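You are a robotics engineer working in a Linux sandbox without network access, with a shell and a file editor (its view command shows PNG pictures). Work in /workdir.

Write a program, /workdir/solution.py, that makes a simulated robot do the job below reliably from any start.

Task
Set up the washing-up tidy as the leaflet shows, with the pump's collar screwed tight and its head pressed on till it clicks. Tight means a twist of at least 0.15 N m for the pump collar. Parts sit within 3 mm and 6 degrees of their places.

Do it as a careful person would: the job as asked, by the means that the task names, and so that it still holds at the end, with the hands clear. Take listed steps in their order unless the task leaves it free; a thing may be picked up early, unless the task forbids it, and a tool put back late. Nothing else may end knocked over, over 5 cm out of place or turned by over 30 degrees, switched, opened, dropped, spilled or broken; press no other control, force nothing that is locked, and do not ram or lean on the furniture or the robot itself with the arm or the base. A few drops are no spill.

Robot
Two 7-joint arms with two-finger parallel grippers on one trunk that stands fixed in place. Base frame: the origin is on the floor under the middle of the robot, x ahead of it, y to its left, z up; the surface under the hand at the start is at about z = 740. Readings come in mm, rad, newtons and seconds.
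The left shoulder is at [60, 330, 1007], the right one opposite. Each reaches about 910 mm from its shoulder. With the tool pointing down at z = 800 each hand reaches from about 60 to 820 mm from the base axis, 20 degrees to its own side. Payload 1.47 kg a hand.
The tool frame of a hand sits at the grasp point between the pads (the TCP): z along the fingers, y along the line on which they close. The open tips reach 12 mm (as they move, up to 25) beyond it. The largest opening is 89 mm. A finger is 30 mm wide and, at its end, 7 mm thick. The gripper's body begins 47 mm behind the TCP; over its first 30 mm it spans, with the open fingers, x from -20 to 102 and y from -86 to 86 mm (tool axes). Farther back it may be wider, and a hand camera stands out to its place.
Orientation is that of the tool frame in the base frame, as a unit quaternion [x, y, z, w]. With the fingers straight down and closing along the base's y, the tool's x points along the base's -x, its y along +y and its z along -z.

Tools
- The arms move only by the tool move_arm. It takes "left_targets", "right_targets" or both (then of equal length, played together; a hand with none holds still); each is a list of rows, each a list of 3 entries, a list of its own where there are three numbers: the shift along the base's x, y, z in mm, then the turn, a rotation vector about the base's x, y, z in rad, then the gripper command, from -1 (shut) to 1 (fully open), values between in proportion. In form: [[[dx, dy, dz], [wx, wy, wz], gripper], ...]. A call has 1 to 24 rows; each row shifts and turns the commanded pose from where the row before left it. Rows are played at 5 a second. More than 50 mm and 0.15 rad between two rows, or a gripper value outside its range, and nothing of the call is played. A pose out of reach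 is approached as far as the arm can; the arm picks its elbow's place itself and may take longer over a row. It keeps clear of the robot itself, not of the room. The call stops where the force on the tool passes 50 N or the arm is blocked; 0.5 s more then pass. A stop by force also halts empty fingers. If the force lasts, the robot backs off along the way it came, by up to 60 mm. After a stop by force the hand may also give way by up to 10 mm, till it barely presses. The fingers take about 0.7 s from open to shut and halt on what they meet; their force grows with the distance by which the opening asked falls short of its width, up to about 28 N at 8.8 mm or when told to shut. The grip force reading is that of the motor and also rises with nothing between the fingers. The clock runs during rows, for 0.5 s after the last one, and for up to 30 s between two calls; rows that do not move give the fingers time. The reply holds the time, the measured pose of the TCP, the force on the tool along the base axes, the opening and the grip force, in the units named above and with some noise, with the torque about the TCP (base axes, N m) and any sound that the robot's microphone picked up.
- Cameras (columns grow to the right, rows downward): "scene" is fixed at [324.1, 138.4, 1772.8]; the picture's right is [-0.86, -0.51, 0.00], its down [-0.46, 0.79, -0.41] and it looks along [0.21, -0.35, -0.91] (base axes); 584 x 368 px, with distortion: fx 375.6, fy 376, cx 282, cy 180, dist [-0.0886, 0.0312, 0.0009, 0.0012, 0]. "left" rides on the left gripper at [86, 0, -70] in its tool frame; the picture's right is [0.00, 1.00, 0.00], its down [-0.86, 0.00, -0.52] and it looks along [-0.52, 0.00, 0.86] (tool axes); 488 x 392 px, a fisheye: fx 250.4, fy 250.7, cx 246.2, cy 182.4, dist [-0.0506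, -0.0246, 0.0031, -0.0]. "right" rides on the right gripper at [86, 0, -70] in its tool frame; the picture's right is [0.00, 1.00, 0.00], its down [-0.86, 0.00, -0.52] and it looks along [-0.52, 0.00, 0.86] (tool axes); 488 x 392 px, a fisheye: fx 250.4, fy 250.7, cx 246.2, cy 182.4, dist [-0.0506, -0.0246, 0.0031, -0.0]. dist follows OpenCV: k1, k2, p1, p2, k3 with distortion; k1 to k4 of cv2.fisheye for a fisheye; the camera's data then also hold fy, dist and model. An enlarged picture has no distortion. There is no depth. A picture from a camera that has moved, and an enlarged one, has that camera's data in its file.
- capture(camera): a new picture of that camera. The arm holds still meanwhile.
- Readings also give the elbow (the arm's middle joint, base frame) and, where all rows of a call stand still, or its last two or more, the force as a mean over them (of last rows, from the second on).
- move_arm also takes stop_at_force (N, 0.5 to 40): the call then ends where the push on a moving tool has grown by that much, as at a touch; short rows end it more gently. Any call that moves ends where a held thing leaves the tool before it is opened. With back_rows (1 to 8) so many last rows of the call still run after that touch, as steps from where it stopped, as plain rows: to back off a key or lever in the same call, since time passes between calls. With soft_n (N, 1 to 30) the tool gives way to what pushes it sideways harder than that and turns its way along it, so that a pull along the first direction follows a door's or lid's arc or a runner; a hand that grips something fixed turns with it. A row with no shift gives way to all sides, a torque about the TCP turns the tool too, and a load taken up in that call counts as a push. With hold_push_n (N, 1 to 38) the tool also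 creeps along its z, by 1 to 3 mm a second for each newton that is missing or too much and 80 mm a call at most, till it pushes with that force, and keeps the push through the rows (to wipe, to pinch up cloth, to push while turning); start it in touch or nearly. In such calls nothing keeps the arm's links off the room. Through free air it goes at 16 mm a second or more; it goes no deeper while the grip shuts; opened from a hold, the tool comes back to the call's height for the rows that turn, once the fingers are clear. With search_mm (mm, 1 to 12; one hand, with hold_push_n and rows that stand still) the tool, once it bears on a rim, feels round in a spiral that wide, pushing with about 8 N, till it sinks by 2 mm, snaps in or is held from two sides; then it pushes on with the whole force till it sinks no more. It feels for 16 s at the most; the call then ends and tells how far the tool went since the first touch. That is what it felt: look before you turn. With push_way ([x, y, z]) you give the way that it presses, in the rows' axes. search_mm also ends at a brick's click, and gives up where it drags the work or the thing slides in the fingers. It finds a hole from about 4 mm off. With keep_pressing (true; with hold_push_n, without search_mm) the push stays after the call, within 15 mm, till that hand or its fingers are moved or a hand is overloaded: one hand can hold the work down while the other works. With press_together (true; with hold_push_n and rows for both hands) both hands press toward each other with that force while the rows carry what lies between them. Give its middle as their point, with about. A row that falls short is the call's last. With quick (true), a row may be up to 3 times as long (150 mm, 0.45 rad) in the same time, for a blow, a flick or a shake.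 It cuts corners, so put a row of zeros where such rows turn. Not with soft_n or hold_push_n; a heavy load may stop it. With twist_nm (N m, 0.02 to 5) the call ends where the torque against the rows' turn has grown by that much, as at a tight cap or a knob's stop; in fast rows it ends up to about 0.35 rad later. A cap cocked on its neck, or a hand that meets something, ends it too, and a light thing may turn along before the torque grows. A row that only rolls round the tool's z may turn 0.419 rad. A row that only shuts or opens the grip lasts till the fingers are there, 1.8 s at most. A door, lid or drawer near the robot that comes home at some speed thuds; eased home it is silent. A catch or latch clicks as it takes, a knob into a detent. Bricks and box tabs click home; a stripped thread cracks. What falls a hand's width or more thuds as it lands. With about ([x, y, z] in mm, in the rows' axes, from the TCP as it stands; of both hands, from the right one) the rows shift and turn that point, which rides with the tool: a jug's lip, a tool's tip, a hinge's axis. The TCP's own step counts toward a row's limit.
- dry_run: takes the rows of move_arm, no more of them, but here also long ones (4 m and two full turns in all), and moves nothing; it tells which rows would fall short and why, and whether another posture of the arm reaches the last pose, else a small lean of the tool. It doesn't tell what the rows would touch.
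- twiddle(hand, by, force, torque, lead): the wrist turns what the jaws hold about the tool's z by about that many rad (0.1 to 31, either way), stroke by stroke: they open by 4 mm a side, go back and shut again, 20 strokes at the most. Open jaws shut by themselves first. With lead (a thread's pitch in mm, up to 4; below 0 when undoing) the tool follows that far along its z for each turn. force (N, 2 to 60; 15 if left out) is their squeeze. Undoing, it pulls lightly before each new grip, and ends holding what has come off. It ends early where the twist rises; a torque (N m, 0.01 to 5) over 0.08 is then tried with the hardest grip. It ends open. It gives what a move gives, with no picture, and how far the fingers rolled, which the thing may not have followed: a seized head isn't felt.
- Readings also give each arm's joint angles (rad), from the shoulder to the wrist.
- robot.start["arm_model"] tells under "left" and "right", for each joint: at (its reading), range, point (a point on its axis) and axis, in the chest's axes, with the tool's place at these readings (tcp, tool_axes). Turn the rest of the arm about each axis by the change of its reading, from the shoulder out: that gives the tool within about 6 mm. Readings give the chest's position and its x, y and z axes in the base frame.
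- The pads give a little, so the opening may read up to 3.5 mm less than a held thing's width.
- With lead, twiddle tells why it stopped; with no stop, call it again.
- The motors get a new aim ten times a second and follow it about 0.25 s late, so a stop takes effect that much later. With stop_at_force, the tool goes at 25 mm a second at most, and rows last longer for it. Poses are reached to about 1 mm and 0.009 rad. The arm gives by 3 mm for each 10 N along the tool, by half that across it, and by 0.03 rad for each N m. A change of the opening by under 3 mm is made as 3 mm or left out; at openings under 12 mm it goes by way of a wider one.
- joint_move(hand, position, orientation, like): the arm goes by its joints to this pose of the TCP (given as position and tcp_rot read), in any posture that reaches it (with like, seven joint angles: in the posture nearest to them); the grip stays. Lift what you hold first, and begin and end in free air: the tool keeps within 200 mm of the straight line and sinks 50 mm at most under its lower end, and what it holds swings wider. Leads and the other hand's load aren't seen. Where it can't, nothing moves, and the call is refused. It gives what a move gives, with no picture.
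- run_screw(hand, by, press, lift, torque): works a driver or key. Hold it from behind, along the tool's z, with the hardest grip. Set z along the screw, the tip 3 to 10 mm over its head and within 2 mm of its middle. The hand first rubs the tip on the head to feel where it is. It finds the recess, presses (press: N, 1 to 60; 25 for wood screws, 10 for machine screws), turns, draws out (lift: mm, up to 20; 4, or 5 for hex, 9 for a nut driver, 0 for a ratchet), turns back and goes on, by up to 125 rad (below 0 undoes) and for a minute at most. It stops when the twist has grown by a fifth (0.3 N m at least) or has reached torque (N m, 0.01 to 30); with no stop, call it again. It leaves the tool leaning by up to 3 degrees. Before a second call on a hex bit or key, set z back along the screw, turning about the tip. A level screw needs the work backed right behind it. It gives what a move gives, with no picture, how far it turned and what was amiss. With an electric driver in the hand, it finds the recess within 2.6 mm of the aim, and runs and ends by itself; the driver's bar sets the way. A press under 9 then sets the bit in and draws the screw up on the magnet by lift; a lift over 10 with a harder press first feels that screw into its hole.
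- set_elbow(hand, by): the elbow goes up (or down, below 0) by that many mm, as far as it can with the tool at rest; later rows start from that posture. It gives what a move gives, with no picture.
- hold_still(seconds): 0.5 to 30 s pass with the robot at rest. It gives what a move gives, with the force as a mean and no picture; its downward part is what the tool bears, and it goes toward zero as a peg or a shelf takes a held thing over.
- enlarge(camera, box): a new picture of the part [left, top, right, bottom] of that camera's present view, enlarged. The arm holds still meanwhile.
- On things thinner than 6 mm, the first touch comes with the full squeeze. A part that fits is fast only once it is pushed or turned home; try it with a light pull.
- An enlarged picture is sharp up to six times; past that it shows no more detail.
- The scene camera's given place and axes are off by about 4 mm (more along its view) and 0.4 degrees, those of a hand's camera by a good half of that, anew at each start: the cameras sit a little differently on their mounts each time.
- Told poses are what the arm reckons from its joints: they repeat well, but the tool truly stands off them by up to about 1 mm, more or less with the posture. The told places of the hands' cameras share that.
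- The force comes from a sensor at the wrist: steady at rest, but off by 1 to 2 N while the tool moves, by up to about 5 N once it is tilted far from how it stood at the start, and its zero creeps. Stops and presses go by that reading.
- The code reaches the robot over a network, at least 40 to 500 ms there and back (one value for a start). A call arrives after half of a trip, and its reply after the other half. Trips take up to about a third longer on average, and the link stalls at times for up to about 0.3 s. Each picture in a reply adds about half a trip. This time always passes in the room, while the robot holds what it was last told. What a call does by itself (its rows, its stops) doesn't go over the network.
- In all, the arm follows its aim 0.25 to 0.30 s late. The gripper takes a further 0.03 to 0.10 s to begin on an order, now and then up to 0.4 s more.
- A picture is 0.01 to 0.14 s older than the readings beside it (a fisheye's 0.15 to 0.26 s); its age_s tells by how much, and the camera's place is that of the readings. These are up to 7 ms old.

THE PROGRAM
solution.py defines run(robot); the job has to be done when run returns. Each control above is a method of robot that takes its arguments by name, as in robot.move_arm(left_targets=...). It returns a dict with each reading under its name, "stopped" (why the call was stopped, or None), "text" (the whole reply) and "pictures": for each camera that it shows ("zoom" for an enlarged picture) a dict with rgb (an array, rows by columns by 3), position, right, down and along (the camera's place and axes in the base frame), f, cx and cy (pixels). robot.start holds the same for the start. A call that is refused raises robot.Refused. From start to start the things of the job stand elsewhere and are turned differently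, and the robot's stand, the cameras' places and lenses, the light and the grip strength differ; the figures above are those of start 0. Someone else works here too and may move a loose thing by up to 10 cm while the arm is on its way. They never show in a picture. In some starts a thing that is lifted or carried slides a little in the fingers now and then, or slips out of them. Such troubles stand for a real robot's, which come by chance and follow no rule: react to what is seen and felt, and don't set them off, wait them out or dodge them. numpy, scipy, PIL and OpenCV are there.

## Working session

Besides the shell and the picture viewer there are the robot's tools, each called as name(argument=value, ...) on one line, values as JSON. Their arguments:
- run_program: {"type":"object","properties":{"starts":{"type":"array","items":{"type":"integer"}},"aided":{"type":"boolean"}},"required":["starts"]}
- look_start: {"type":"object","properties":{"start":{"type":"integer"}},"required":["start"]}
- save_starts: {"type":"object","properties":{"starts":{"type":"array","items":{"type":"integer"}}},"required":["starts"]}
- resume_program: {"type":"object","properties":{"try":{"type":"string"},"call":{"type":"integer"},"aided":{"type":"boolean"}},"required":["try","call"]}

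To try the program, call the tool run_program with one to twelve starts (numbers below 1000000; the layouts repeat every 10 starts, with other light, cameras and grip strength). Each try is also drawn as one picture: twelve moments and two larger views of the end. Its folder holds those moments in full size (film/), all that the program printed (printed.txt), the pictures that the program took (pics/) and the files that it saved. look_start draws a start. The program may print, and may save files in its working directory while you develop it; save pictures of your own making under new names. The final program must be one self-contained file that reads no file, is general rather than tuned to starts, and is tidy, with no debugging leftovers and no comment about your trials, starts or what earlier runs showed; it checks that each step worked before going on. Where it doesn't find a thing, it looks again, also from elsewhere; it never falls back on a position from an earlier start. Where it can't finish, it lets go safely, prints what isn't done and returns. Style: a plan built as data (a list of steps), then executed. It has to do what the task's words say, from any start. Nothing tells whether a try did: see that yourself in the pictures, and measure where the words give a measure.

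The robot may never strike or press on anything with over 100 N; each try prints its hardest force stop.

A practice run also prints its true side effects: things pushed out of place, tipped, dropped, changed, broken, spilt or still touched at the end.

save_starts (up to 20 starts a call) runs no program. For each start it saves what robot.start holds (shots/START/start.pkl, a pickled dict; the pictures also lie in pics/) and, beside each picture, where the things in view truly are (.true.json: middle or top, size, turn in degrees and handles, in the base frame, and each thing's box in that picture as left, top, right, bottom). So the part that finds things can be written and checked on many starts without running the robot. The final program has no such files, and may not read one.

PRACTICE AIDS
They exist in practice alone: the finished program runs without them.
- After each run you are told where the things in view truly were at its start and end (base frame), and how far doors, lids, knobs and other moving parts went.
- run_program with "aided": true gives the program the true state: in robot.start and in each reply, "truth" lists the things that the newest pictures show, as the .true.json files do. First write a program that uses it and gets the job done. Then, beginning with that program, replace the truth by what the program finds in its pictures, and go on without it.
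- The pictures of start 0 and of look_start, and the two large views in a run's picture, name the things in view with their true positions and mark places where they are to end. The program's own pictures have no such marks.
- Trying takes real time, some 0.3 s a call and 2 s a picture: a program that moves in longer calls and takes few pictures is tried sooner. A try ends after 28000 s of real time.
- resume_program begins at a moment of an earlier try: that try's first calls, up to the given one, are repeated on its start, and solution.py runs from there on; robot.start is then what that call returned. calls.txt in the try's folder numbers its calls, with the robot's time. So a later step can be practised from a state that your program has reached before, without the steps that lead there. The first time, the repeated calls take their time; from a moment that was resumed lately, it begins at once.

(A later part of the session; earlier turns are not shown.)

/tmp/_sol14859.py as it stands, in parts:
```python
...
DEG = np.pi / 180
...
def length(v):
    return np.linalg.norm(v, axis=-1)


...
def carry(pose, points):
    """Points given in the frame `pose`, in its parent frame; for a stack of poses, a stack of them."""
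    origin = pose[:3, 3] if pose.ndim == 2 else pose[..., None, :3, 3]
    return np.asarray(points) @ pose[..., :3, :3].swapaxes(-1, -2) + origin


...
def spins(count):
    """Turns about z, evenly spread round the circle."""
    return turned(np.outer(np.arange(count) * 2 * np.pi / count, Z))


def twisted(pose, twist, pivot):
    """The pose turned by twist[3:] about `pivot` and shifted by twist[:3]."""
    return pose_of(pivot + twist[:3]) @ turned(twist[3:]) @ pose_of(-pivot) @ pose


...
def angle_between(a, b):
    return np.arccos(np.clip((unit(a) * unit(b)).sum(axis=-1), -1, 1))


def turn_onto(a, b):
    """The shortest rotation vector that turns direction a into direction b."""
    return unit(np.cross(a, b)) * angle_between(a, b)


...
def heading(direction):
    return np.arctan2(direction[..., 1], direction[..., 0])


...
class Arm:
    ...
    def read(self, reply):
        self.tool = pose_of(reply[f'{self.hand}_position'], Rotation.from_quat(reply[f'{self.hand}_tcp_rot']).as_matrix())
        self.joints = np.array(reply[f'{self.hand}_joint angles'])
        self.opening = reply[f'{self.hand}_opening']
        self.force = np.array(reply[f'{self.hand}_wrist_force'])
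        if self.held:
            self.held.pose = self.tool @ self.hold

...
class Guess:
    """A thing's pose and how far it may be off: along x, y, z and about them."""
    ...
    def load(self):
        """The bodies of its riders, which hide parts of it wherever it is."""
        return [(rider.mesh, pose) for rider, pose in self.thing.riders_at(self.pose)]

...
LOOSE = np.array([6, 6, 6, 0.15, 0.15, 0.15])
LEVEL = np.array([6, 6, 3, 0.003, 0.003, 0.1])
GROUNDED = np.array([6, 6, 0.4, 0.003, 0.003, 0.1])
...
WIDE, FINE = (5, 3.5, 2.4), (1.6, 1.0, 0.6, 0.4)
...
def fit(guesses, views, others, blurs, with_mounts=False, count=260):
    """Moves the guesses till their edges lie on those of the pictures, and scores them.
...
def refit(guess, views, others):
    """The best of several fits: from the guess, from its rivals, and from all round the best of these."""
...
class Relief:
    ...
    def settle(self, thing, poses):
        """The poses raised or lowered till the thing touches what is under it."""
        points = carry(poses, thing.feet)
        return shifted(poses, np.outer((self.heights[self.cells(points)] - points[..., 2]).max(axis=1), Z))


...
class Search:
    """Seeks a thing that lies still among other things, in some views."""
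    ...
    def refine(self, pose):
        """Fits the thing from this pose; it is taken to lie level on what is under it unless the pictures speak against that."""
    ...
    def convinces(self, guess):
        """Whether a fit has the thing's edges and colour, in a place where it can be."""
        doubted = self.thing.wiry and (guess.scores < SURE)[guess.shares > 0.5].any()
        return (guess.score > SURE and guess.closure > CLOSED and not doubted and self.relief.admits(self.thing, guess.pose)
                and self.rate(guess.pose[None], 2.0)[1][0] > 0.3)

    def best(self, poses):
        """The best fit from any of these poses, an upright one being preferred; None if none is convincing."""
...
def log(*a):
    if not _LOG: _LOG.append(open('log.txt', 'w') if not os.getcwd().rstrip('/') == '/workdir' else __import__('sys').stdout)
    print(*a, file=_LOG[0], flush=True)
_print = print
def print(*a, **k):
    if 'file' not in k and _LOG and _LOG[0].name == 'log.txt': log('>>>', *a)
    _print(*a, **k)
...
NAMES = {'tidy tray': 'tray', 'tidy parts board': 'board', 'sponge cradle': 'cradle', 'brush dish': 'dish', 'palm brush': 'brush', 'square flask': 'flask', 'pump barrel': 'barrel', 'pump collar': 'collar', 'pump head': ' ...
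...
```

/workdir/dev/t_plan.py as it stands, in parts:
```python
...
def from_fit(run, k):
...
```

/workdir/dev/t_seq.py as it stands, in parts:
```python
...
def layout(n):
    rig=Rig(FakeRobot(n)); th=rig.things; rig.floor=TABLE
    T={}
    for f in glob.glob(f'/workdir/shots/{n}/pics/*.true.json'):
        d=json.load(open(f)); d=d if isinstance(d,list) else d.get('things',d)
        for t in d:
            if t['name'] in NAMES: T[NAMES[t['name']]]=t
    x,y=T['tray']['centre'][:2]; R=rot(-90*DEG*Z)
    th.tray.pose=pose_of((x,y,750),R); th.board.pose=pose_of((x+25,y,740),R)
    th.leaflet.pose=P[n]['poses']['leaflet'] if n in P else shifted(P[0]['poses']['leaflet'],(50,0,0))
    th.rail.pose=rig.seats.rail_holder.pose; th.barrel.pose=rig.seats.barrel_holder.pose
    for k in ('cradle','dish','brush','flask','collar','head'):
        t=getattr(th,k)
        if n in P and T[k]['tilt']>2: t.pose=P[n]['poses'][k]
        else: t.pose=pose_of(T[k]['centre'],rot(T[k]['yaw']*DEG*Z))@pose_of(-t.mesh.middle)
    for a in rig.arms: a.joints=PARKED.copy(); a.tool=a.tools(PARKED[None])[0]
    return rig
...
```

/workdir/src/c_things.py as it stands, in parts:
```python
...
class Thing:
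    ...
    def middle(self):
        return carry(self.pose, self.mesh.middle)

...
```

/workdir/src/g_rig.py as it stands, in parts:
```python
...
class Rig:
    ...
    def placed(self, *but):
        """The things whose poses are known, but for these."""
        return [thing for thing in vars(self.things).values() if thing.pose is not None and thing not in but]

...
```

```bash
cd /workdir && grep -E "STEP|tray mid|bears|! call|miss|gripped" runs/064_start630213/log.txt | cut -c1-150 | sed 's/stopped in row.*asked;/stop/' | head -70
```

```text
STEP 0 find the tray and the parts call 0 t None cpu 1
   [1] tray mid [564.5 -44.5 754.3] tilt 0.2 yaw -90.1 score 0.61 C 0.60 [0.57 0.67] share [0.75 0.82] moved -1.0 
   [3] tray mid [560.1 -39.7 762. ] tilt 0.2 yaw -89.8 score 0.60 C 0.61 [0.58 0.59 0.64 0.54 0.61 0.66] share [1. 1. 1. 1. 1. 1.] moved 6.5 
STEP 1 set the sponge cradle into the middle pocket call 90 t 196.8 cpu 55
   gripped 51.9 of 52.0 off [0.3 0.6 0.8] force [-0.2  0.1 -0.2]
   [17] tray mid [561.5 -38.9 762.9] tilt 0.2 yaw -90.0 score 0.57 C 0.19 [0.63 0.56] share [0.28 0.4 ] moved 1.9 
   miss [  0.7  -0.6 -23.2  -0.3   0.2  -0.1]
   bears at [-0.   0.5 -0.3  0.2  0.2 -0.3] force [0.3 0.3 0.2]
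   [19] tray mid [560.7 -38.8 762.9] tilt 0.1 yaw -89.8 score 0.64 C 0.27 [0.6  0.72] share [0.36 0.38] moved 0.8 
   seated miss [ 0.7  0.1 -0.1  0.1 -0.7  0.3] True askew [0. 0. 0.]
STEP 2 set the brush dish into the round pocket call 121 t 257.5 cpu 66
   gripped 52.8 of 54.0 off [-0.  -0.4  0. ] force [-0.1 -0.5  0. ]
   [23] tray mid [560.2 -39.7 761.8] tilt 0.1 yaw -89.8 score 0.62 C 0.23 [0.71 0.61] share [0.22 0.27] moved 1.5 
   miss [ -0.5  -1.5 -26.2   1.9   0.2  -0. ]
   bears at [0.3 0.3 1.2 0.  0.3 0.1] force [ 0.1 -0.2 -0.1]
   [25] tray mid [559.7 -39.3 761.9] tilt 0.1 yaw -89.5 score 0.71 C 0.30 [0.81 0.69] share [0.26 0.24] moved 0.6 
   seated miss [-0.3  0.8 -0.1  1.5 -0.2 -0. ] True askew [0. 0. 0.]
STEP 3 stand the brush in its dish call 154 t 320.1 cpu 77
   gripped 42.0 of 42.0 off [ 0.1  1.  -0.3] force [-0.3  0.1 -0.1]
   [29] tray mid [560.2 -39.5 762.2] tilt 0.0 yaw -89.7 score 0.70 C 0.37 [0.8 0.7] share [0.22 0.38] moved 0.7 
   miss [  1.6  -0.2 -31.3  -0.2  -0.6  -0. ]
   bears at [ 0.4  0.4  1.3 -0.1  0.3  0.1] force [0.2 0.5 0.3]
   [31] tray mid [560.2 -39.4 762.2] tilt 0.0 yaw -89.8 score 0.67 C 0.27 [0.79 0.64] share [0.25 0.26] moved 0.1 
   seated miss [-0.4  0.6 -1.3  0.6 -0.   0. ] True askew [0. 0. 0.]
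STEP 4 stand the flask in the square pocket call 186 t 383.0 cpu 89
   gripped 51.9 of 52.0 off [-0.1 -0.3 -0.5] force [-0.6  0.7  0.4]
   [35] tray mid [560.8 -39.9 762.9] tilt 0.0 yaw -89.7 score 0.69 C 0.38 [0.69 0.75] share [0.2  0.35] moved 1.0 
   miss [  0.2  -0.5 -23.2   0.1  -0.6  -0.8]
   bears at [ 0.2 -0.2  1.  -0.2  0.   0.2] force [-0.3 -0.3 -2.2]
   [37] tray mid [560.7 -39.5 761.9] tilt 0.0 yaw -89.9 score 0.68 C 0.19 [0.74 0.72] share [0.22 0.12] moved 1.1 
   seated miss [-0.4 -0.3 -1.3 -0.5  0.1 -0.3] True askew [0. 0. 0.]
STEP 5 hang the pump barrel in the flask call 216 t 438.4 cpu 97
   gripped 14.8 of 15.0 off [ 0.1  0.  -1.1] force [-0.4 -0.2  0. ]
   miss [  -1.    -1.9 -115.6   -0.8    0.9   -0. ]
   bears at [-0.1 -0.6  2.4 -0.1 -0.2  0. ] force [-0.3  0.   0.4]
   seated miss [-0.9  1.1  0.8  0.1  0.2  0. ] True askew [0. 0. 0.]
STEP 6 screw the collar on tight call 251 t 508.7 cpu 107
   gripped 35.6 of 35.5 off [0.3 0.7 0.4] force [-0.3  0.4  0.1]
   miss [  0.6  -0.1 -53.9   0.    1.   -0. ]
   ! call 279 t 568 move_arm 6 stop the commanded pose now lies on th
   bears at [ 0.2  0.8  7.7 -0.2  0.4  0. ] force [-0.5  0.   0.6]
   seated miss [ 0.1 -0.3 -7.5  2.3  1.2  0. ] True askew [0. 0. 0.]
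   seated miss [ 0.9 -0.9 -5.9  2.4  0.9  0. ] True askew [0. 0. 0.]
   gripped 36.0 of 35.5 off [0.  0.3 0.3] force [-1.1 -0.6  2.4]
   ! call 294 t 653 twiddle  the twist at the wrist rose to the torque asked for   fingers rolled: 15.184 strokes: 7
   seated miss [-0.3 -0.4  0.9 -0.   1.5 -0. ] True askew [0. 0. 0.]
STEP 7 press the pump head on till it clicks call 300 t 660.4 cpu 122
   gripped 23.7 of 23.5 off [ 0.  -0.2 -0. ] force [-0.2  0.2  0.4]
   miss [  3.5   0.2 -20.2  -0.4  -0.2  -2. ]
   miss [ -0.    0.3 -18.7   0.1  -0.3  -0.7]
   ! call 334 t 732 move_arm 6 stop the commanded pose now lies on the
   bears at [-0.  -0.7  7.1 -0.  -0.3  0.2] force [-0.2 -0.9 -0.6]
   ! call 340 t 741 move_arm   HEARD  snap
   seated miss [ 0.3  1.1 -1.  -0.7 -0.8  0.2] True askew [0. 0. 0.]
STEP 8 point the spout at the cradle call 349 t 752.8 cpu 137
STEP 9 stand the cloth rail in its holes call 349 t 752.8 cpu 137
   gripped 6.0 of 6.0 off [ 1.1 -0.5  1.5] force [ 3.2  0.7 -0.6]
   [64] tray mid [557.8 -40.8 761.8] tilt 0.0 yaw -90.5 score 0.55 C 0.39 [0.39 0.72] share [0.28 0.37] moved 3.1 
   miss [ -3.6  -0.8 -24.2  -0.1  -0.2  -0.4]
   [66] tray mid [558.2 -40.6 761.9] tilt 0.0 yaw -90.6 score 0.54 C 0.45 [0.45 0.64] share [0.31 0.45] moved 0.4 
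   miss [ -0.6  -0.7 -23.9  -0.3   0.3  -0.1]
   bears at [ 0.3  0.2  1.   0.2 -0.3  0.1] force [0.  0.1 0.1]
   [68] tray mid [558.1 -39.7 762.8] tilt 0.1 yaw -90.3 score 0.57 C 0.36 [0.57 0.6 ] share [0.32 0.43] moved 1.3 
   seated miss [ 0.2 -0.2  0.  -0.5 -0.2  0.2] True askew [0. 0. 0.]
STEP 10 set the cloth rail upright call 385 t 822.4 cpu 150
STEP 11 check that all still sits call 385 t 822.4 cpu 150
   [75] tray mid [558.3 -40.3 762.5] tilt 0.7 yaw -90.3 score 0.55 C 0.48 [0.63 0.52] share [0.47 0.58] moved 0.7 
STEP 12 draw the hands back call 391 t 831.4 cpu 154
```

```bash
cd /workdir && awk '/^STEP 9/,/^STEP 10/' runs/064_start28774/log.txt | cut -c1-230; grep "cloth rail mid" runs/064_start28774/log.txt | head -2 | cut -c1-200
```

```text
STEP 9 stand the cloth rail in its holes call 373 t 712.3 cpu 141
  move cloth rail right cost 1.6 w 6 flaw 0.0 seat | tilt 15 az 0 cam 90 -> tilt 15 az -0 cam 90 at [598. -25. 760.] up [0. 0. 1.]
   [61] BAD cloth rail mid [700.9   1.  824. ] tilt 1.1 yaw -92.0 score 0.54 C 0.53 [0.7  0.37] share [0.8  0.67] moved 3.4 {t1 s0.54 C0.53 g314 c0.71 | t1 s0.54 C0.53 g315 c0.73}
>>> stand the cloth rail in its holes: the cloth rail is not where it was
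  seek cloth rail [([705.0, 1.0, 823.0], 0.61)]
   [62] cloth rail mid [704.1   1.1 823.1] tilt 0.1 yaw -89.7 score 0.75 C 0.66 [0.83 0.7 ] share [0.78 0.8 ] moved -1.0 {t0 s0.75 C0.66 g438 c0.78 | t0 s0.75 C0.66 g438 c0.78}
  move cloth rail right cost 1.6 w 6 flaw 0.0 seat | tilt 15 az 0 cam 90 -> tilt 15 az -0 cam 90 at [598. -25. 760.] up [0. 0. 1.]
   [63] BAD cloth rail mid [700.4   1.4 823.9] tilt 1.4 yaw -92.0 score 0.55 C 0.52 [0.69 0.4 ] share [0.8  0.67] moved 3.7 {t1 s0.55 C0.52 g316 c0.73 | t1 s0.55 C0.51 g316 c0.73 | t152 s0.29 C0.07 g53 c0.76}
>>> stand the cloth rail in its holes: the cloth rail is not where it was
  seek cloth rail [([705.0, 1.0, 823.0], 0.64)]
   [64] cloth rail mid [704.    1.  823.2] tilt 0.0 yaw -89.7 score 0.75 C 0.67 [0.83 0.7 ] share [0.78 0.8 ] moved -1.0 {t0 s0.75 C0.67 g448 c0.77 | t0 s0.75 C0.67 g448 c0.77}
  move cloth rail right cost 1.6 w 6 flaw 0.0 seat | tilt 15 az 0 cam 90 -> tilt 15 az -0 cam 90 at [598. -25. 760.] up [0. 0. 1.]
   [65] BAD cloth rail mid [700.8   1.4 823.8] tilt 1.1 yaw -91.9 score 0.55 C 0.53 [0.71 0.38] share [0.8  0.67] moved 3.3 {t1 s0.55 C0.53 g319 c0.74 | t1 s0.54 C0.52 g315 c0.74}
>>> stand the cloth rail in its holes: the cloth rail is not where it was
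  seek cloth rail [([705.0, 1.0, 823.0], 0.58)]
   [66] cloth rail mid [703.9   0.8 823.2] tilt 0.1 yaw -89.7 score 0.74 C 0.67 [0.81 0.7 ] share [0.78 0.8 ] moved -1.0 {t0 s0.75 C0.67 g440 c0.77 | t0 s0.75 C0.67 g440 c0.77}
  move cloth rail right cost 1.6 w 6 flaw 0.0 seat | tilt 15 az 0 cam 90 -> tilt 15 az -0 cam 90 at [598. -25. 760.] up [0. 0. 1.]
   [67] BAD cloth rail mid [700.6   1.5 823.8] tilt 1.2 yaw -91.8 score 0.55 C 0.54 [0.7  0.39] share [0.81 0.68] moved 3.5 {t1 s0.55 C0.54 g320 c0.76 | t1 s0.55 C0.54 g325 c0.75 | t19 s0.32 C0.08 g80 c0.90}
>>> stand the cloth rail in its holes: the cloth rail is not where it was
  seek cloth rail [([705.0, 1.0, 823.0], 0.6)]
   [68] cloth rail mid [703.9   1.1 823.2] tilt 0.1 yaw -89.7 score 0.74 C 0.64 [0.82 0.69] share [0.78 0.8 ] moved -1.0 {t0 s0.75 C0.66 g439 c0.76 | t0 s0.75 C0.66 g439 c0.76}
  move cloth rail right cost 1.6 w 6 flaw 0.0 seat | tilt 15 az 0 cam 90 -> tilt 15 az -0 cam 90 at [598. -25. 760.] up [0. 0. 1.]
   [69] cloth rail mid [701.5   1.6 823.3] tilt 2.2 yaw -90.0 score 0.60 C 0.60 [0.73 0.49] share [0.79 0.72] moved 2.4 {t1 s0.53 C0.53 g309 c0.74 | t2 s0.62 C0.62 g372 c0.74}
   gripped 5.9 of 6.0 off [0.7 0.1 0.2] force [ 0.1  0.2 -0.3]
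   [70] cloth rail mid [704.2   1.1 878.8] tilt 0.3 yaw -89.7 score 0.68 C 0.63 [0.76 0.6 ] share [0.9  0.55] moved 3.1 
  move cloth rail right cost 0.8 w 6 flaw 0.0 seat | tilt 13 az 0 cam 90 -> tilt 14 az -0 cam 90 at [598. -25. 760.] up [0. 0. 1.]
   [71] cloth rail mid [598.6 -23.7 851.9] tilt 0.3 yaw -90.0 score 0.71 C 0.69 [0.82 0.58] share [0.92 0.58] moved 1.5 
   [72] tray mid [561.7  10.6 761. ] tilt 0.1 yaw -90.3 score 0.62 C 0.49 [0.57 0.69] share [0.3  0.48] moved 1.7 
   miss [  0.1  -1.1 -24.8  -0.2  -0.2  -0.3]
   bears at [ 0.7  0.3  0.4  0.1 -0.2  0.2] force [0.8 0.2 0.3]
   [73] cloth rail mid [603.  -23.6 827.6] tilt 3.9 yaw -89.8 score 0.71 C 0.71 [0.78 0.66] share [0.91 0.85] moved 3.6 
   [74] tray mid [561.8  11.5 762. ] tilt 0.2 yaw -89.9 score 0.58 C 0.35 [0.58 0.61] share [0.32 0.43] moved 1.4 
   seated miss [ 0.5 -0.1  0.4 -0.2 -3.9 -0.1] True askew [ 0.  -3.7  0. ]
STEP 10 set the cloth rail upright call 486 t 907.9 cpu 173
   [7] cloth rail mid [704.2   0.4 823.3] tilt 0.1 yaw -90.0 score 0.62 C 0.51 [0.65 0.62] share [0.78 0.79] moved -1.0 {t0 s0.62 C0.51 g380 c0.85 | t0 s0.62 C0.51 g380 c0.85}
   [61] BAD cloth rail mid [700.9   1.  824. ] tilt 1.1 yaw -92.0 score 0.54 C 0.53 [0.7  0.37] share [0.8  0.67] moved 3.4 {t1 s0.54 C0.53 g314 c0.71 | t1 s0.54 C0.53 g315 c0.73}
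```

View /workdir/runs/064_start28774/fits/061.jpg

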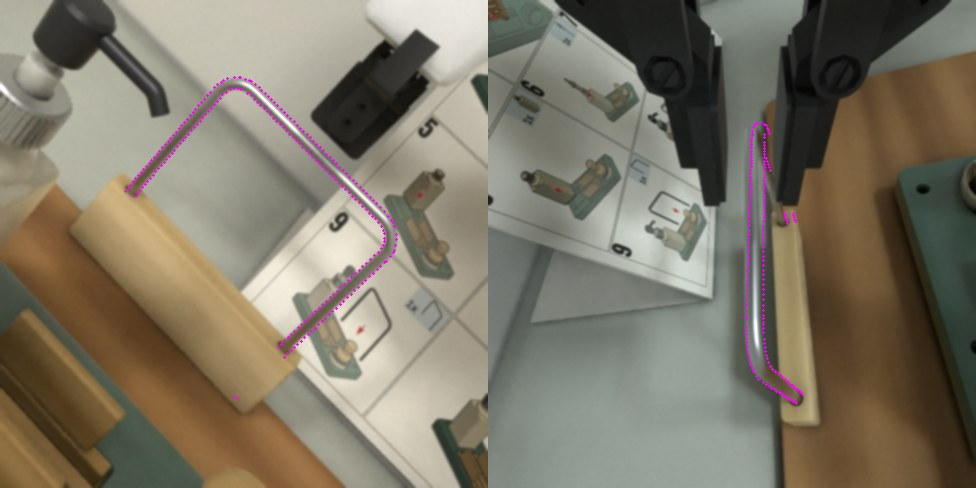

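```bash
cd /workdir && cat src/d_vision.py | sed -n 120,283p; cat src/e_search.py | sed -n 150,231p
```

```text
        power = np.take_along_axis(power, best, axis=1)
        return np.take_along_axis(found, best, axis=1), power / (power + (2.5 * self.grain) ** 2)


def screened(eye, points, balls):
    """Which points have one of the balls between themselves and the eye."""
    centres = balls[:, :3] - eye
    along = unit(points - eye) @ centres.T
    return ((length(centres) ** 2 - along ** 2 < (balls[:, 3] + 1.5) ** 2)
            & (along > 0) & (along < length(points - eye)[:, None] + 2)).any(axis=1)


def camera_pose(picture):
    axes = np.column_stack([picture['right'], picture['down'], picture['along']])
    return pose_of(picture['position'], Rotation.from_matrix(axes).as_matrix())


class Match:
    """The edge points of one thing in one view, each with the picture's edges that it may belong to."""

    def __init__(self, view, mesh, pose, reach, others, count):
        self.view = view
        self.points, ways, self.share, self.span = view.outline(mesh, pose, count, others)
        self.scale = view.scale(carry(pose, mesh.middle))
        if len(self.points):
            self.pixels, self.normals = view.across(carry(pose, self.points), ways @ pose[:3, :3].T)
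            self.offsets, self.clearness = view.edges_near(self.pixels, self.normals, max(reach * self.scale, 4))

    def misses(self, pose, blur):
        """For each point: how far it lies from its likely edge (mm), its weight, and the pull of that edge in space."""
        placed = carry(pose, self.points)
        pixels, depth = self.view.project(placed)
        gaps = (self.offsets - ((pixels - self.pixels) * self.normals).sum(axis=1)[:, None]) / self.scale
        likely = self.clearness * np.exp(-0.5 * (gaps / max(blur, 0.8 / self.scale)) ** 2)
        total = (likely ** 2).sum(axis=1) + 1e-12
        slant = ((pixels - self.view.centre) * self.normals).sum(axis=1) / self.view.f
        pull = np.column_stack([self.normals, -slant]) * (self.view.f / depth / self.scale)[:, None]
        return (likely ** 2 * gaps).sum(axis=1) / total, likely.max(axis=1), pull @ self.view.pose[:3, :3].T, placed

    def closure(self, weights):
        """The share of the outline that is borne out in its weakest respect, of its size and its place in the picture."""
        spokes = self.pixels - self.pixels.mean(axis=0)
        effects = np.column_stack([self.normals, (spokes * self.normals).sum(axis=1) / length(spokes).mean()])
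        whole = effects.T @ effects + 0.002 * len(effects) * np.eye(3)
        return np.linalg.eigvals(np.linalg.solve(whole, effects.T * weights @ effects)).real.min()


@dataclass
class Guess:
    """A thing's pose and how far it may be off: along x, y, z and about them."""
    thing: Thing
    pose: np.ndarray
    slack: np.ndarray
    rivals: list = ()           # other poses from which it may be found
    ground: callable = None     # gives the height under which none of its points can be
    scores: np.ndarray = None   # for each view, the share of its visible edges that the picture bears out
    shares: np.ndarray = None   # for each view, the share of its edges that should be visible
    spans: np.ndarray = None    # for each view, the length of those edges
    closure: float = 0.0        # how well the best view bears it out all round

    @property
    def body(self):
        return self.thing.mesh, self.pose

    @property
    def load(self):
        """The bodies of its riders, which hide parts of it wherever it is."""
        return [(rider.mesh, pose) for rider, pose in self.thing.riders_at(self.pose)]

    @property
    def middle(self):
        return carry(self.pose, self.thing.mesh.middle)

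    @property
    def score(self):
        return float(self.scores @ self.shares / (self.shares.sum() + 0.03))

    @property
    def gain(self):
        """The length of edge that it explains beyond chance."""
        return float((self.scores - 0.22) @ self.spans)

    def sunken(self):
        """For its points that are under the ground: how a shift and turn would raise them, and how deep they are."""
        points = carry(self.pose, self.thing.feet)
        depths = self.ground(points) - points[:, 2] - 0.5
        arms = points[depths > 0] - self.middle
        return np.hstack([np.broadcast_to(Z, arms.shape), np.cross(arms, Z)]), depths[depths > 0]


LOOSE = np.array([6, 6, 6, 0.15, 0.15, 0.15])
LEVEL = np.array([6, 6, 3, 0.003, 0.003, 0.1])
GROUNDED = np.array([6, 6, 0.4, 0.003, 0.003, 0.1])
CAMERA_SLACK = np.full(3, 0.6)
MOUNT_SLACK = np.array([3, 3, 3, 0.006, 0.006, 0.006])
WIDE, FINE = (5, 3.5, 2.4), (1.6, 1.0, 0.6, 0.4)
KEPT, SURE, CLEAR = 0.33, 0.42, 0.8     # the scores from which a thing is still in its place, found anew, and fitted for good
CLOSED, PLAIN = 0.2, 0.37               # the closures from which it is more than stray edges, and not sought elsewhere


def fit(guesses, views, others, blurs, with_mounts=False, count=260):
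    """Moves the guesses till their edges lie on those of the pictures, and scores them.

    Each camera may be a little off as well; `with_mounts` also finds how the cameras sit on their mounts.
    """
    arms = list(dict.fromkeys(view.arm for view in views)) if with_mounts else []
    starts, offsets = [guess.pose for guess in guesses], np.zeros((len(views), 3))
    slack = np.hstack([guess.slack for guess in guesses] + [CAMERA_SLACK] * len(views) + [MOUNT_SLACK] * len(arms))
    first_view, first_mount = 6 * len(guesses), 6 * len(guesses) + 3 * len(views)
    for view in views:
        view.pose = view.told @ view.arm.mount
    for blur in blurs:
        matches = [[Match(view, *guess.body, 3 * blur, others + guess.load + [g.body for g in guesses if g is not guess], count)
                    for view in views] for guess in guesses]
        for _ in range(3):
            gone = np.hstack([twist_between(start, guess.pose, guess.thing.mesh.middle) for start, guess in zip(starts, guesses)]
                             + [offsets.ravel()] + [twist_between(np.eye(4), arm.mount, np.zeros(3)) for arm in arms])
            stiffness, force = np.diag(slack ** -2.0), -gone / slack ** 2
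            for i, guess in enumerate(guesses):
                guess.scores, guess.closure = np.zeros(len(views)), 0.0
                guess.shares, guess.spans = np.transpose([(match.share, match.span) for match in matches[i]])
                if guess.ground:
                    effects, depths = guess.sunken()
                    stiffness[6 * i:6 * i + 6, 6 * i:6 * i + 6] += effects.T @ effects / 0.3 ** 2
                    force[6 * i:6 * i + 6] += effects.T @ depths / 0.3 ** 2
                for k, view in enumerate(views):
                    if len(matches[i][k].points) < 8:
                        continue
                    gaps, weights, pulls, points = matches[i][k].misses(guess.pose, blur)
                    effects = np.zeros((len(gaps), len(slack)))
                    effects[:, 6 * i:6 * i + 6] = np.hstack([pulls, np.cross(points - guess.middle, pulls)])
                    effects[:, first_view + 3 * k:first_view + 3 * k + 3] = -pulls
                    if with_mounts:
                        at, axes = first_mount + 6 * arms.index(view.arm), view.pose[:3, :3]
                        effects[:, at:at + 6] = -np.hstack([pulls @ axes, np.cross(points - view.eye, pulls) @ axes])
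                    weighted = effects.T * weights / (2 * blur) ** 2
                    stiffness, force = stiffness + weighted @ effects, force + weighted @ gaps
                    guess.scores[k] = weights.mean()
                    guess.closure = max(guess.closure, matches[i][k].closure(weights) * min(guess.shares[k] / 0.6, 1))
            step = 1.2 * np.linalg.solve(stiffness, force)
            for guess, twist in zip(guesses, step[:first_view].reshape(-1, 6)):
                guess.pose = twisted(guess.pose, twist, guess.middle)
            for arm, twist in zip(arms, step[first_mount:].reshape(-1, 6)):
                arm.mount = arm.mount @ pose_of(twist[:3], rot(twist[3:]))
            offsets += step[first_view:first_mount].reshape(-1, 3)
            for view, offset in zip(views, offsets):
                view.pose = shifted(view.told @ view.arm.mount, offset)
    return guesses


def refit(guess, views, others):
    """The best of several fits: from the guess, from its rivals, and from all round the best of these."""
    def better(best, pose, blurs):
        if best.score > CLEAR:
            return best
        other, = fit([replace(guess, pose=pose)], views, others, blurs, count=180)
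        return other if other.score > best.score + 0.02 else best

    found, = fit([replace(guess)], views, others, FINE, count=180)
    for pose in [guess.pose, *guess.rivals]:
        found = better(found, pose, WIDE + FINE)
    for pose in [shifted(found.pose, by * axis) for axis, slack in zip((X, Y, Z), guess.slack) for by in (-2.5, 2.5) if slack > 1]:
        found = better(found, pose, FINE[1:])
    return found
        self.relief = Relief(other for other in others if other not in thing.stack)

    def rate(self, poses, blur):
        """How well the pictures bear out each pose by its edges, and by its colour."""
        met, edges, tinted, faces = sum(each.tally(poses, blur) for each in self.evidence)
        return met / (edges + 0.35), tinted / (faces + 0.02)

    def merits(self, poses, blur):
        edges, colour = self.rate(poses, blur)
        return edges * (0.15 + colour) * self.relief.admits(self.thing, poses)

    def scatter(self, rest, area, count):
        """Poses like `rest`, some of them leaning, strewn over those spots of an area that look promising."""
        spots = np.column_stack([CHANCE.uniform(*area, (6 * count, 2)), np.zeros(6 * count)])
        spots[:, 2] = self.relief.heights[self.relief.cells(spots)]
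        appeal, shown = np.sum([each.appeal(spots + carry(rest, self.thing.mesh.middle)) for each in self.evidence], axis=0)
        odds = (appeal / (shown + 0.5)) ** 2 + 1e-9
        leaning = CHANCE.random((count, 1)) < (0.3 if self.thing.pinches else 0)
        axes = rot(CHANCE.normal(size=(count, 3)) * (0.4, 0.4, 0) * leaning) @ rot(np.outer(CHANCE.uniform(*self.thing.headings, count), Z))
        return pose_of(CHANCE.choice(spots, count, p=odds / odds.sum()), axes) @ rest

    def climb(self, poses, litter=14):
        """Improves the best of many poses by random steps; gives (merit, pose) pairs."""
        thing, middle, radius = self.thing, self.thing.mesh.middle, self.thing.mesh.radius
        blur, broods = max(4.5, 0.09 * radius), poses[:, None]
        for keep in np.geomspace(len(poses) / 40, 20, 6).astype(int):
            broods = self.relief.settle(thing, broods.reshape(-1, 4, 4)).reshape(broods.shape)
            merits = self.merits(broods.reshape(-1, 4, 4), blur).reshape(broods.shape[:2])
            best = np.argsort(-merits.max(axis=1))[:keep]
            parents, merits = broods[best, merits.argmax(axis=1)[best]], merits.max(axis=1)[best]
            blur = max(0.75 * blur, 1.5)
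            steps = CHANCE.normal(size=(keep, litter, 6)) * blur * CHANCE.uniform(0.2, 1.3, (keep, litter, 1))
            steps[:, 0] = 0
            turns = rot(steps[..., 3:].reshape(-1, 3) * (1 if thing.pinches else Z) / radius).reshape(keep, litter, 3, 3)
            broods = pose_of(carry(parents, middle[None]) + steps[..., :3], turns @ parents[:, None, :3, :3]) @ pose_of(-middle)
        return list(zip(merits, parents))

    def candidates(self, area, homes=(), count=12000):
        """The likeliest poses in an area or among those of the homes, the best first."""
        found = [max(zip(1.6 * self.merits(poses, 2.0), poses), key=itemgetter(0)) for poses in homes]
        for rest in self.thing.rests:
            for merit, pose in self.climb(self.scatter(rest, area, count)):
                spot = carry(pose, self.thing.mesh.middle)[:2]
                if length(spot - np.clip(spot, *area)) < 30:
                    found.append((merit, pose))
        found.sort(key=itemgetter(0), reverse=True)
        distinct, alike = [], 0.04 * self.thing.mesh.radius + 1.2
        for merit, pose in found:
            if merit > max(0.5 * found[0][0], 0.05) and all(self.thing.apart(pose, other) > alike for other in distinct):
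                distinct.append(pose)
                MERITS[id(pose)] = merit  # dev
        return distinct

    def refine(self, pose):
        """Fits the thing from this pose; it is taken to lie level on what is under it unless the pictures speak against that."""
        thing = self.thing
        free = Guess(thing, pose, LOOSE, ground=self.relief.ground) if thing.pinches else Guess(thing, pose, 2 * LEVEL)
        fit([free], self.views, self.bodies, WIDE + FINE)
        ups = (np.array(thing.rests)[:, None] @ spins(thing.sides))[..., 2, :3].reshape(-1, 3) @ free.pose[:3, :3].T
        up = ups[np.argmax(ups[:, 2])]
        if angle_between(up, Z) > 16 * DEG:
            return free
        flat = twisted(free.pose, np.hstack([np.zeros(3), turn_onto(up, Z)]), free.middle)
        settled = self.relief.settle(thing, flat[None])[0]
        level = Guess(thing, settled, GROUNDED) if abs(settled[2, 3] - flat[2, 3]) < 4 else Guess(thing, flat, LEVEL)
        fit([level], self.views, self.bodies, WIDE[-1:] + FINE)
        return level if level.score > 0.88 * free.score else free

    def convinces(self, guess):
        """Whether a fit has the thing's edges and colour, in a place where it can be."""
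        doubted = self.thing.wiry and (guess.scores < SURE)[guess.shares > 0.5].any()
        return (guess.score > SURE and guess.closure > CLOSED and not doubted and self.relief.admits(self.thing, guess.pose)
                and self.rate(guess.pose[None], 2.0)[1][0] > 0.3)

    def best(self, poses):
        """The best fit from any of these poses, an upright one being preferred; None if none is convincing."""
        guesses = [self.refine(pose) for pose in poses]
        for guess in guesses: note(self, guess)  # dev
        best = max(filter(self.convinces, guesses), key=lambda guess: guess.gain * (1 + 0.15 * guess.pose[2, 2]), default=None)
        best = best and refit(best, self.views, self.bodies)
        if guesses: show(best or guesses[0], self.views, self.bodies, best is None)  # dev
        return best
```

```bash
cd /workdir && export OMP_NUM_THREADS=1 OPENBLAS_NUM_THREADS=1 && grep -n "def from_fit" -A14 dev/*.py | head -30; cat > dev/t_rail2.py <<'E'
exec(open('/workdir/dev/t_seq.py').read())
def show(*a): pass
for k in (61,63,65,67,69):
    rig,thing,pose,views=from_fit('064_start28774',k)
    s=Search(thing,views,rig.placed(thing)); start=thing.pose
    g=s.refine(start); r=refit(g,views,s.bodies); f,=fit([Guess(thing,start,LOOSE,ground=s.relief.ground)],views,s.bodies,FINE)
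    for n,x in (('refine',g),('refit',r),('fine',f)): print(k,n,x.middle.round(1),round(heading(x.pose[:3,0])/DEG,1),x.scores.round(2),s.convinces(x), x.slack[2])
E
python3 dev/t_rail2.py
```

```text
dev/t_plan.py:2:def from_fit(run, k):
dev/t_plan.py-3-    st=pickle.load(open(f'/workdir/runs/{run}/state1.pkl','rb')); rig=restore(Counted(FakeRobot(0)),st)
dev/t_plan.py-4-    d=pickle.load(open(f'/workdir/runs/{run}/fits/{k:03d}.pkl','rb'))
dev/t_plan.py-5-    for n,p in d['poses'].items(): getattr(rig.things,n).pose=p
dev/t_plan.py-6-    thing=next(t for t in vars(rig.things).values() if t.name==d['name'])
dev/t_plan.py-7-    arms={a.hand:a for a in rig.arms}
dev/t_plan.py-8-    for h,a in arms.items(): a.mount=d['mounts'][h]; a.white=d['whites'][h]
dev/t_plan.py-9-    views=[View({**r['pic'],'rgb':cv2.imdecode(r['png'],1)},arms[r['hand']],r['balls'].astype(float)) for r in d['views']]
dev/t_plan.py-10-    return rig,thing,d['pose'],views
dev/t_plan.py-11-if __name__=='__main__' and 't_plan' in sys.argv[0]:
dev/t_plan.py-12-    for k in map(int,sys.argv[2:]):
dev/t_plan.py-13-        rig,thing,pose,views=from_fit(sys.argv[1],k); thing.pose=pose
dev/t_plan.py-14-        t0=time.time(); next_move(rig,next(s for s in vars(rig.seats).values() if s.part is thing),True); print(k,len(thing.grips),time.time()-t0)
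61 refine [700.9   1.  824. ] -92.0 [0.7  0.37] False 6.0
61 refit [702.2   0.7 823.1] -91.3 [0.72 0.43] True 6.0
61 fine [703.7   0.9 823.7] -89.9 [0.76 0.55] True 6.0
63 refine [700.4   1.4 823.9] -92.0 [0.69 0.4 ] False 6.0
63 refit [700.1   1.2 824.3] -91.7 [0.71 0.42] False 6.0
63 fine [703.8   1.1 823.6] -89.9 [0.75 0.56] True 6.0
65 refine [700.8   1.4 823.8] -91.9 [0.71 0.38] False 6.0
65 refit [700.6   1.4 823.8] -91.8 [0.72 0.4 ] False 6.0
65 fine [703.7   1.1 823.5] -89.9 [0.77 0.53] True 6.0
67 refine [700.6   1.5 823.8] -91.8 [0.7  0.39] False 6.0
67 refit [700.4   1.6 823.7] -91.6 [0.73 0.4 ] False 6.0
67 fine [703.7   1.2 823.5] -89.9 [0.76 0.56] True 6.0
69 refine [700.6   1.3 824. ] -92.0 [0.69 0.37] False 6.0
69 refit [700.3   1.4 823.9] -91.9 [0.71 0.4 ] False 6.0
69 fine [703.7   1.1 823.6] -89.9 [0.75 0.59] True 6.0
```

```bash
cd /workdir && export OMP_NUM_THREADS=1 OPENBLAS_NUM_THREADS=1 && cat > dev/t_ab.py <<'E'
exec(open('/workdir/dev/t_seq.py').read())
def show(*a): pass
def note(*a): pass
old=Search.refine
def new(self, pose):
    thing = self.thing
    start = Guess(thing, pose, LOOSE, ground=self.relief.ground) if thing.pinches else Guess(thing, pose, 2 * LEVEL)
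    free = max((fit([replace(start)], self.views, self.bodies, blurs)[0] for blurs in (FINE, WIDE + FINE)), key=attrgetter('score'))
    ups = (np.array(thing.rests)[:, None] @ spins(thing.sides))[..., 2, :3].reshape(-1, 3) @ free.pose[:3, :3].T
    up = ups[np.argmax(ups[:, 2])]
    if angle_between(up, Z) > 16 * DEG:
        return free
    flat = twisted(free.pose, np.hstack([np.zeros(3), turn_onto(up, Z)]), free.middle)
    settled = self.relief.settle(thing, flat[None])[0]
    level = Guess(thing, settled, GROUNDED) if abs(settled[2, 3] - flat[2, 3]) < 4 else Guess(thing, flat, LEVEL)
    fit([level], self.views, self.bodies, WIDE[-1:] + FINE)
    return level if level.score > 0.88 * free.score else free
def truth(n):
    T={}
    for f in glob.glob(f'/workdir/shots/{n}/pics/*.true.json'):
        d=json.load(open(f)); d=d if isinstance(d,list) else d.get('things',d)
        for t in d:
            if t['name'] in NAMES: T[NAMES[t['name']]]=np.array(t['centre'])
    return T
rows=[]
for f in sorted(glob.glob('/workdir/runs/06[234]_start*/log.txt'))[int(sys.argv[1])::2][:int(sys.argv[2])]:
    n=int(f.split('start')[1].split('/')[0]); t=open(f).read(); run_=f.split('/')[-2]; T=truth(n%10); seen=set()
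    for k,name in re.findall(r'  move [^\n]*\n +\[(\d+)\](?: BAD)? ([a-z ]+) mid',t):
        if name in seen: continue
        seen.add(name)
        rig,thing,pose,views=from_fit(run_,int(k)); key=next(a for a,b in vars(rig.things).items() if b is thing)
        if thing.pose is None or length(carry(pose,thing.mesh.middle)-T[key])>12: continue
        out=[]
        for r in (old,new):
            Search.refine=r; g=Search(thing,views,rig.placed(thing)).best([thing.pose])
            out.append((np.nan,0) if g is None else (length((g.middle-T[key])[:2]),g.score))
        rows.append((*out[0],*out[1]))
        if not abs(out[0][0]-out[1][0])<0.5 or out[1][0]>2.5: _print(run_,k,name,np.round(out,2).tolist(),flush=True)
R=np.array(rows); _print(len(R),'mean',np.nanmean(R,0).round(3),'none',np.isnan(R).sum(0))
E
(timeout 560 python3 dev/t_ab.py 0 14 > /tmp/ab0.txt 2>&1 &) ; timeout 560 python3 dev/t_ab.py 1 14 > /tmp/ab1.txt 2>&1; sleep 10; cat /tmp/ab0.txt /tmp/ab1.txt
```

```text
062_start170 23 brush dish [[nan, 0.0], [nan, 0.0]]
062_start180 61 cloth rail [[nan, 0.0], [0.55, 0.68]]
064_start120458 56 pump head [[2.94, 0.76], [2.94, 0.76]]
064_start3347 65 cloth rail [[6.97, 0.57], [1.3, 0.74]]
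110 mean [1.09 0.65 1.03 0.65] none [2 0 1 0]
062_start185 73 cloth rail [[0.53, 0.6], [1.95, 0.63]]
064_start28774 61 cloth rail [[nan, 0.0], [1.91, 0.63]]
064_start41871 65 cloth rail [[2.58, 0.66], [2.58, 0.66]]
110 mean [0.98 0.64 1.   0.65] none [1 0 0 0]
```

```bash
cd /workdir && awk '/^STEP 7/,/^STEP 8/' runs/064_start70310/log.txt | cut -c1-200 | head -50
```

```text
STEP 7 press the pump head on till it clicks call 391 t 757.5 cpu 146
  move pump head left cost 2.5 w 24 flaw 0.7 seat | tilt 0 az 100 cam 6 -> tilt 0 az 119 cam -61 at [561.  -7. 903.] up [0. 0. 1.]
   [65] pump head mid [747.6  74.3 756.4] tilt 0.1 yaw -24.1 score 0.79 C 0.68 [0.8  0.81] share [0.75 1.  ] moved 4.8 {t19 s0.48 C0.18 g97 c0.84 | t0 s0.78 C0.66 g199 c0.85 | t77 s0.31 C0.17 g33 c0.8
   gripped 0.0 of 23.5 off [ 0.8 -1.1  3.2] force [ 0.  -0.4  4.6]
>>> press the pump head on till it clicks: the fingers missed the pump head
  seek pump head [([747.0, 75.0, 751.0], 0.33), ([745.0, 74.0, 760.0], 0.32), ([749.0, 73.0, 753.0], 0.32)]
   [66] pump head mid [746.7  67.  760.8] tilt 0.0 yaw -26.0 score 0.73 C 0.44 [0.69 0.78] share [1. 1.] moved -1.0 {t100 s0.41 C0.14 g83 c0.83 | t0 s0.73 C0.43 g244 c0.90 | t0 s0.71 C0.39 g234 c0.87 
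  move pump head left cost 1.5 w 24 flaw 0.7 seat | tilt 7 az -26 cam -26 -> tilt 8 az -91 cam -91 at [561.  -7. 903.] up [0. 0. 1.]
   [67] pump head mid [747.8  71.6 756.9] tilt 0.0 yaw -26.3 score 0.77 C 0.65 [0.81 0.76] share [0.78 1.  ] moved 6.2 {t0 s0.73 C0.62 g190 c0.90 | t0 s0.51 C0.32 g109 c0.89 | t0 s0.74 C0.62 g190 c0.9
   changed [ 1.14  4.63 -3.91 -0.   -0.   -0.01]
  move pump head left cost 1.0 w 24 flaw 0.7 seat | tilt 8 az -26 cam -26 -> tilt 8 az -91 cam -91 at [561.  -7. 903.] up [0. 0. 1.]
   [68] pump head mid [747.9  71.7 756.8] tilt 0.0 yaw -26.3 score 0.76 C 0.66 [0.81 0.75] share [0.73 1.  ] moved 0.1 {t0 s0.75 C0.66 g192 c0.88 | t4 s0.59 C0.37 g138 c0.90 | t4 s0.60 C0.42 g138 c0.8
   gripped 0.0 of 23.5 off [1.3 0.3 3.4] force [-0.8 -0.1  5.5]
>>> press the pump head on till it clicks: the fingers missed the pump head
  seek pump head [([755.0, 77.0, 751.0], 0.53), ([760.0, 79.0, 755.0], 0.36), ([756.0, 78.0, 750.0], 0.32)]
   [69] pump head mid [756.7  77.5 751.7] tilt 0.0 yaw -24.2 score 0.79 C 0.71 [0.81 0.8 ] share [1. 1.] moved -1.0 {t0 s0.80 C0.74 g274 c0.98 | t0 s0.80 C0.74 g274 c0.98 | t84 s0.44 C0.22 g91 c0.94 |
  move pump head left cost 3.2 w 24 flaw 0.7 seat | tilt 8 az 6 cam -174 -> tilt 8 az -61 cam 119 at [561.  -7. 903.] up [0. 0. 1.]
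   [70] pump head mid [756.3  77.4 751.7] tilt 0.1 yaw -23.9 score 0.83 C 0.74 [0.92 0.76] share [0.86 0.9 ] moved 0.5 {t0 s0.84 C0.79 g207 c0.96 | t0 s0.84 C0.79 g207 c0.96 | t173 s0.41 C0.37 g75 c0.
   gripped 23.7 of 23.5 off [-0.4 -0.2  0.4] force [-0.3 -0.1  0.4]
   [71] pump head mid [755.2  77.9 777.3] tilt 1.1 yaw -21.8 score 0.87 C 0.81 [0.91 0.88] share [0.54 0.64] moved 1.5 
  move pump head left cost 0.3 w 24 flaw 0.7 seat | tilt 7 az 4 cam -174 -> tilt 8 az -68 cam 117 at [561.  -7. 903.] up [0. 0. 1.]
   [72] pump head mid [561.2 -22.6 931.7] tilt 0.9 yaw -90.6 score 0.80 C 0.71 [0.82 0.82] share [0.62 0.66] moved 1.6 
   [73] pump barrel mid [561.3  -7.1 845.3] tilt 0.0 yaw 74.9 score 0.76 C 0.32 [0.8  0.81] share [0.26 0.25] moved 2.2 
   miss [ -0.1  -2.  -16.2  -0.9   0.1  -0.5]
   bears at [ 0.1  0.1  5.2 -0.4 -0.2 -0.1] force [-0.3  0.   1. ]
   push [ 0.  -0.1  0. ] [ 0.  -0.5  3.8] 0
   push [ 0.  -0.1  0. ] [-1.9  0.8  7.6] 0
   push [ 0.4 -0.1 -0.6] [-2.3  2.  10.6] 0
   push [ 0.7 -0.2 -1.1] [-3.1  2.6 13.3] 0
   push [ 0.6 -0.3 -1.5] [-2.7  2.4 15.5] 0
   ! call 483 t 920 move_arm   HEARD  snap
   push [ 0.8 -0.4 -6. ] [-1.4  1.8 14.2] 1
   ease [-0.7  0.1 -5.5] [ 1.1 -1.   4.2]
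   ease [-1.1  1.  -5.2] [ 0.7 -0.7  2.3]
   [74] pump head mid [561.1 -24.7 915.2] tilt 1.5 yaw -91.7 score 0.88 C 0.83 [0.9  0.89] share [0.89 1.  ] moved 2.1 
   seated miss [-0.1  0.1  0.4 -0.6 -1.4  0.6] True askew [0. 0. 0.]
STEP 8 point the spout at the cradle call 490 t 927.3 cpu 174
```

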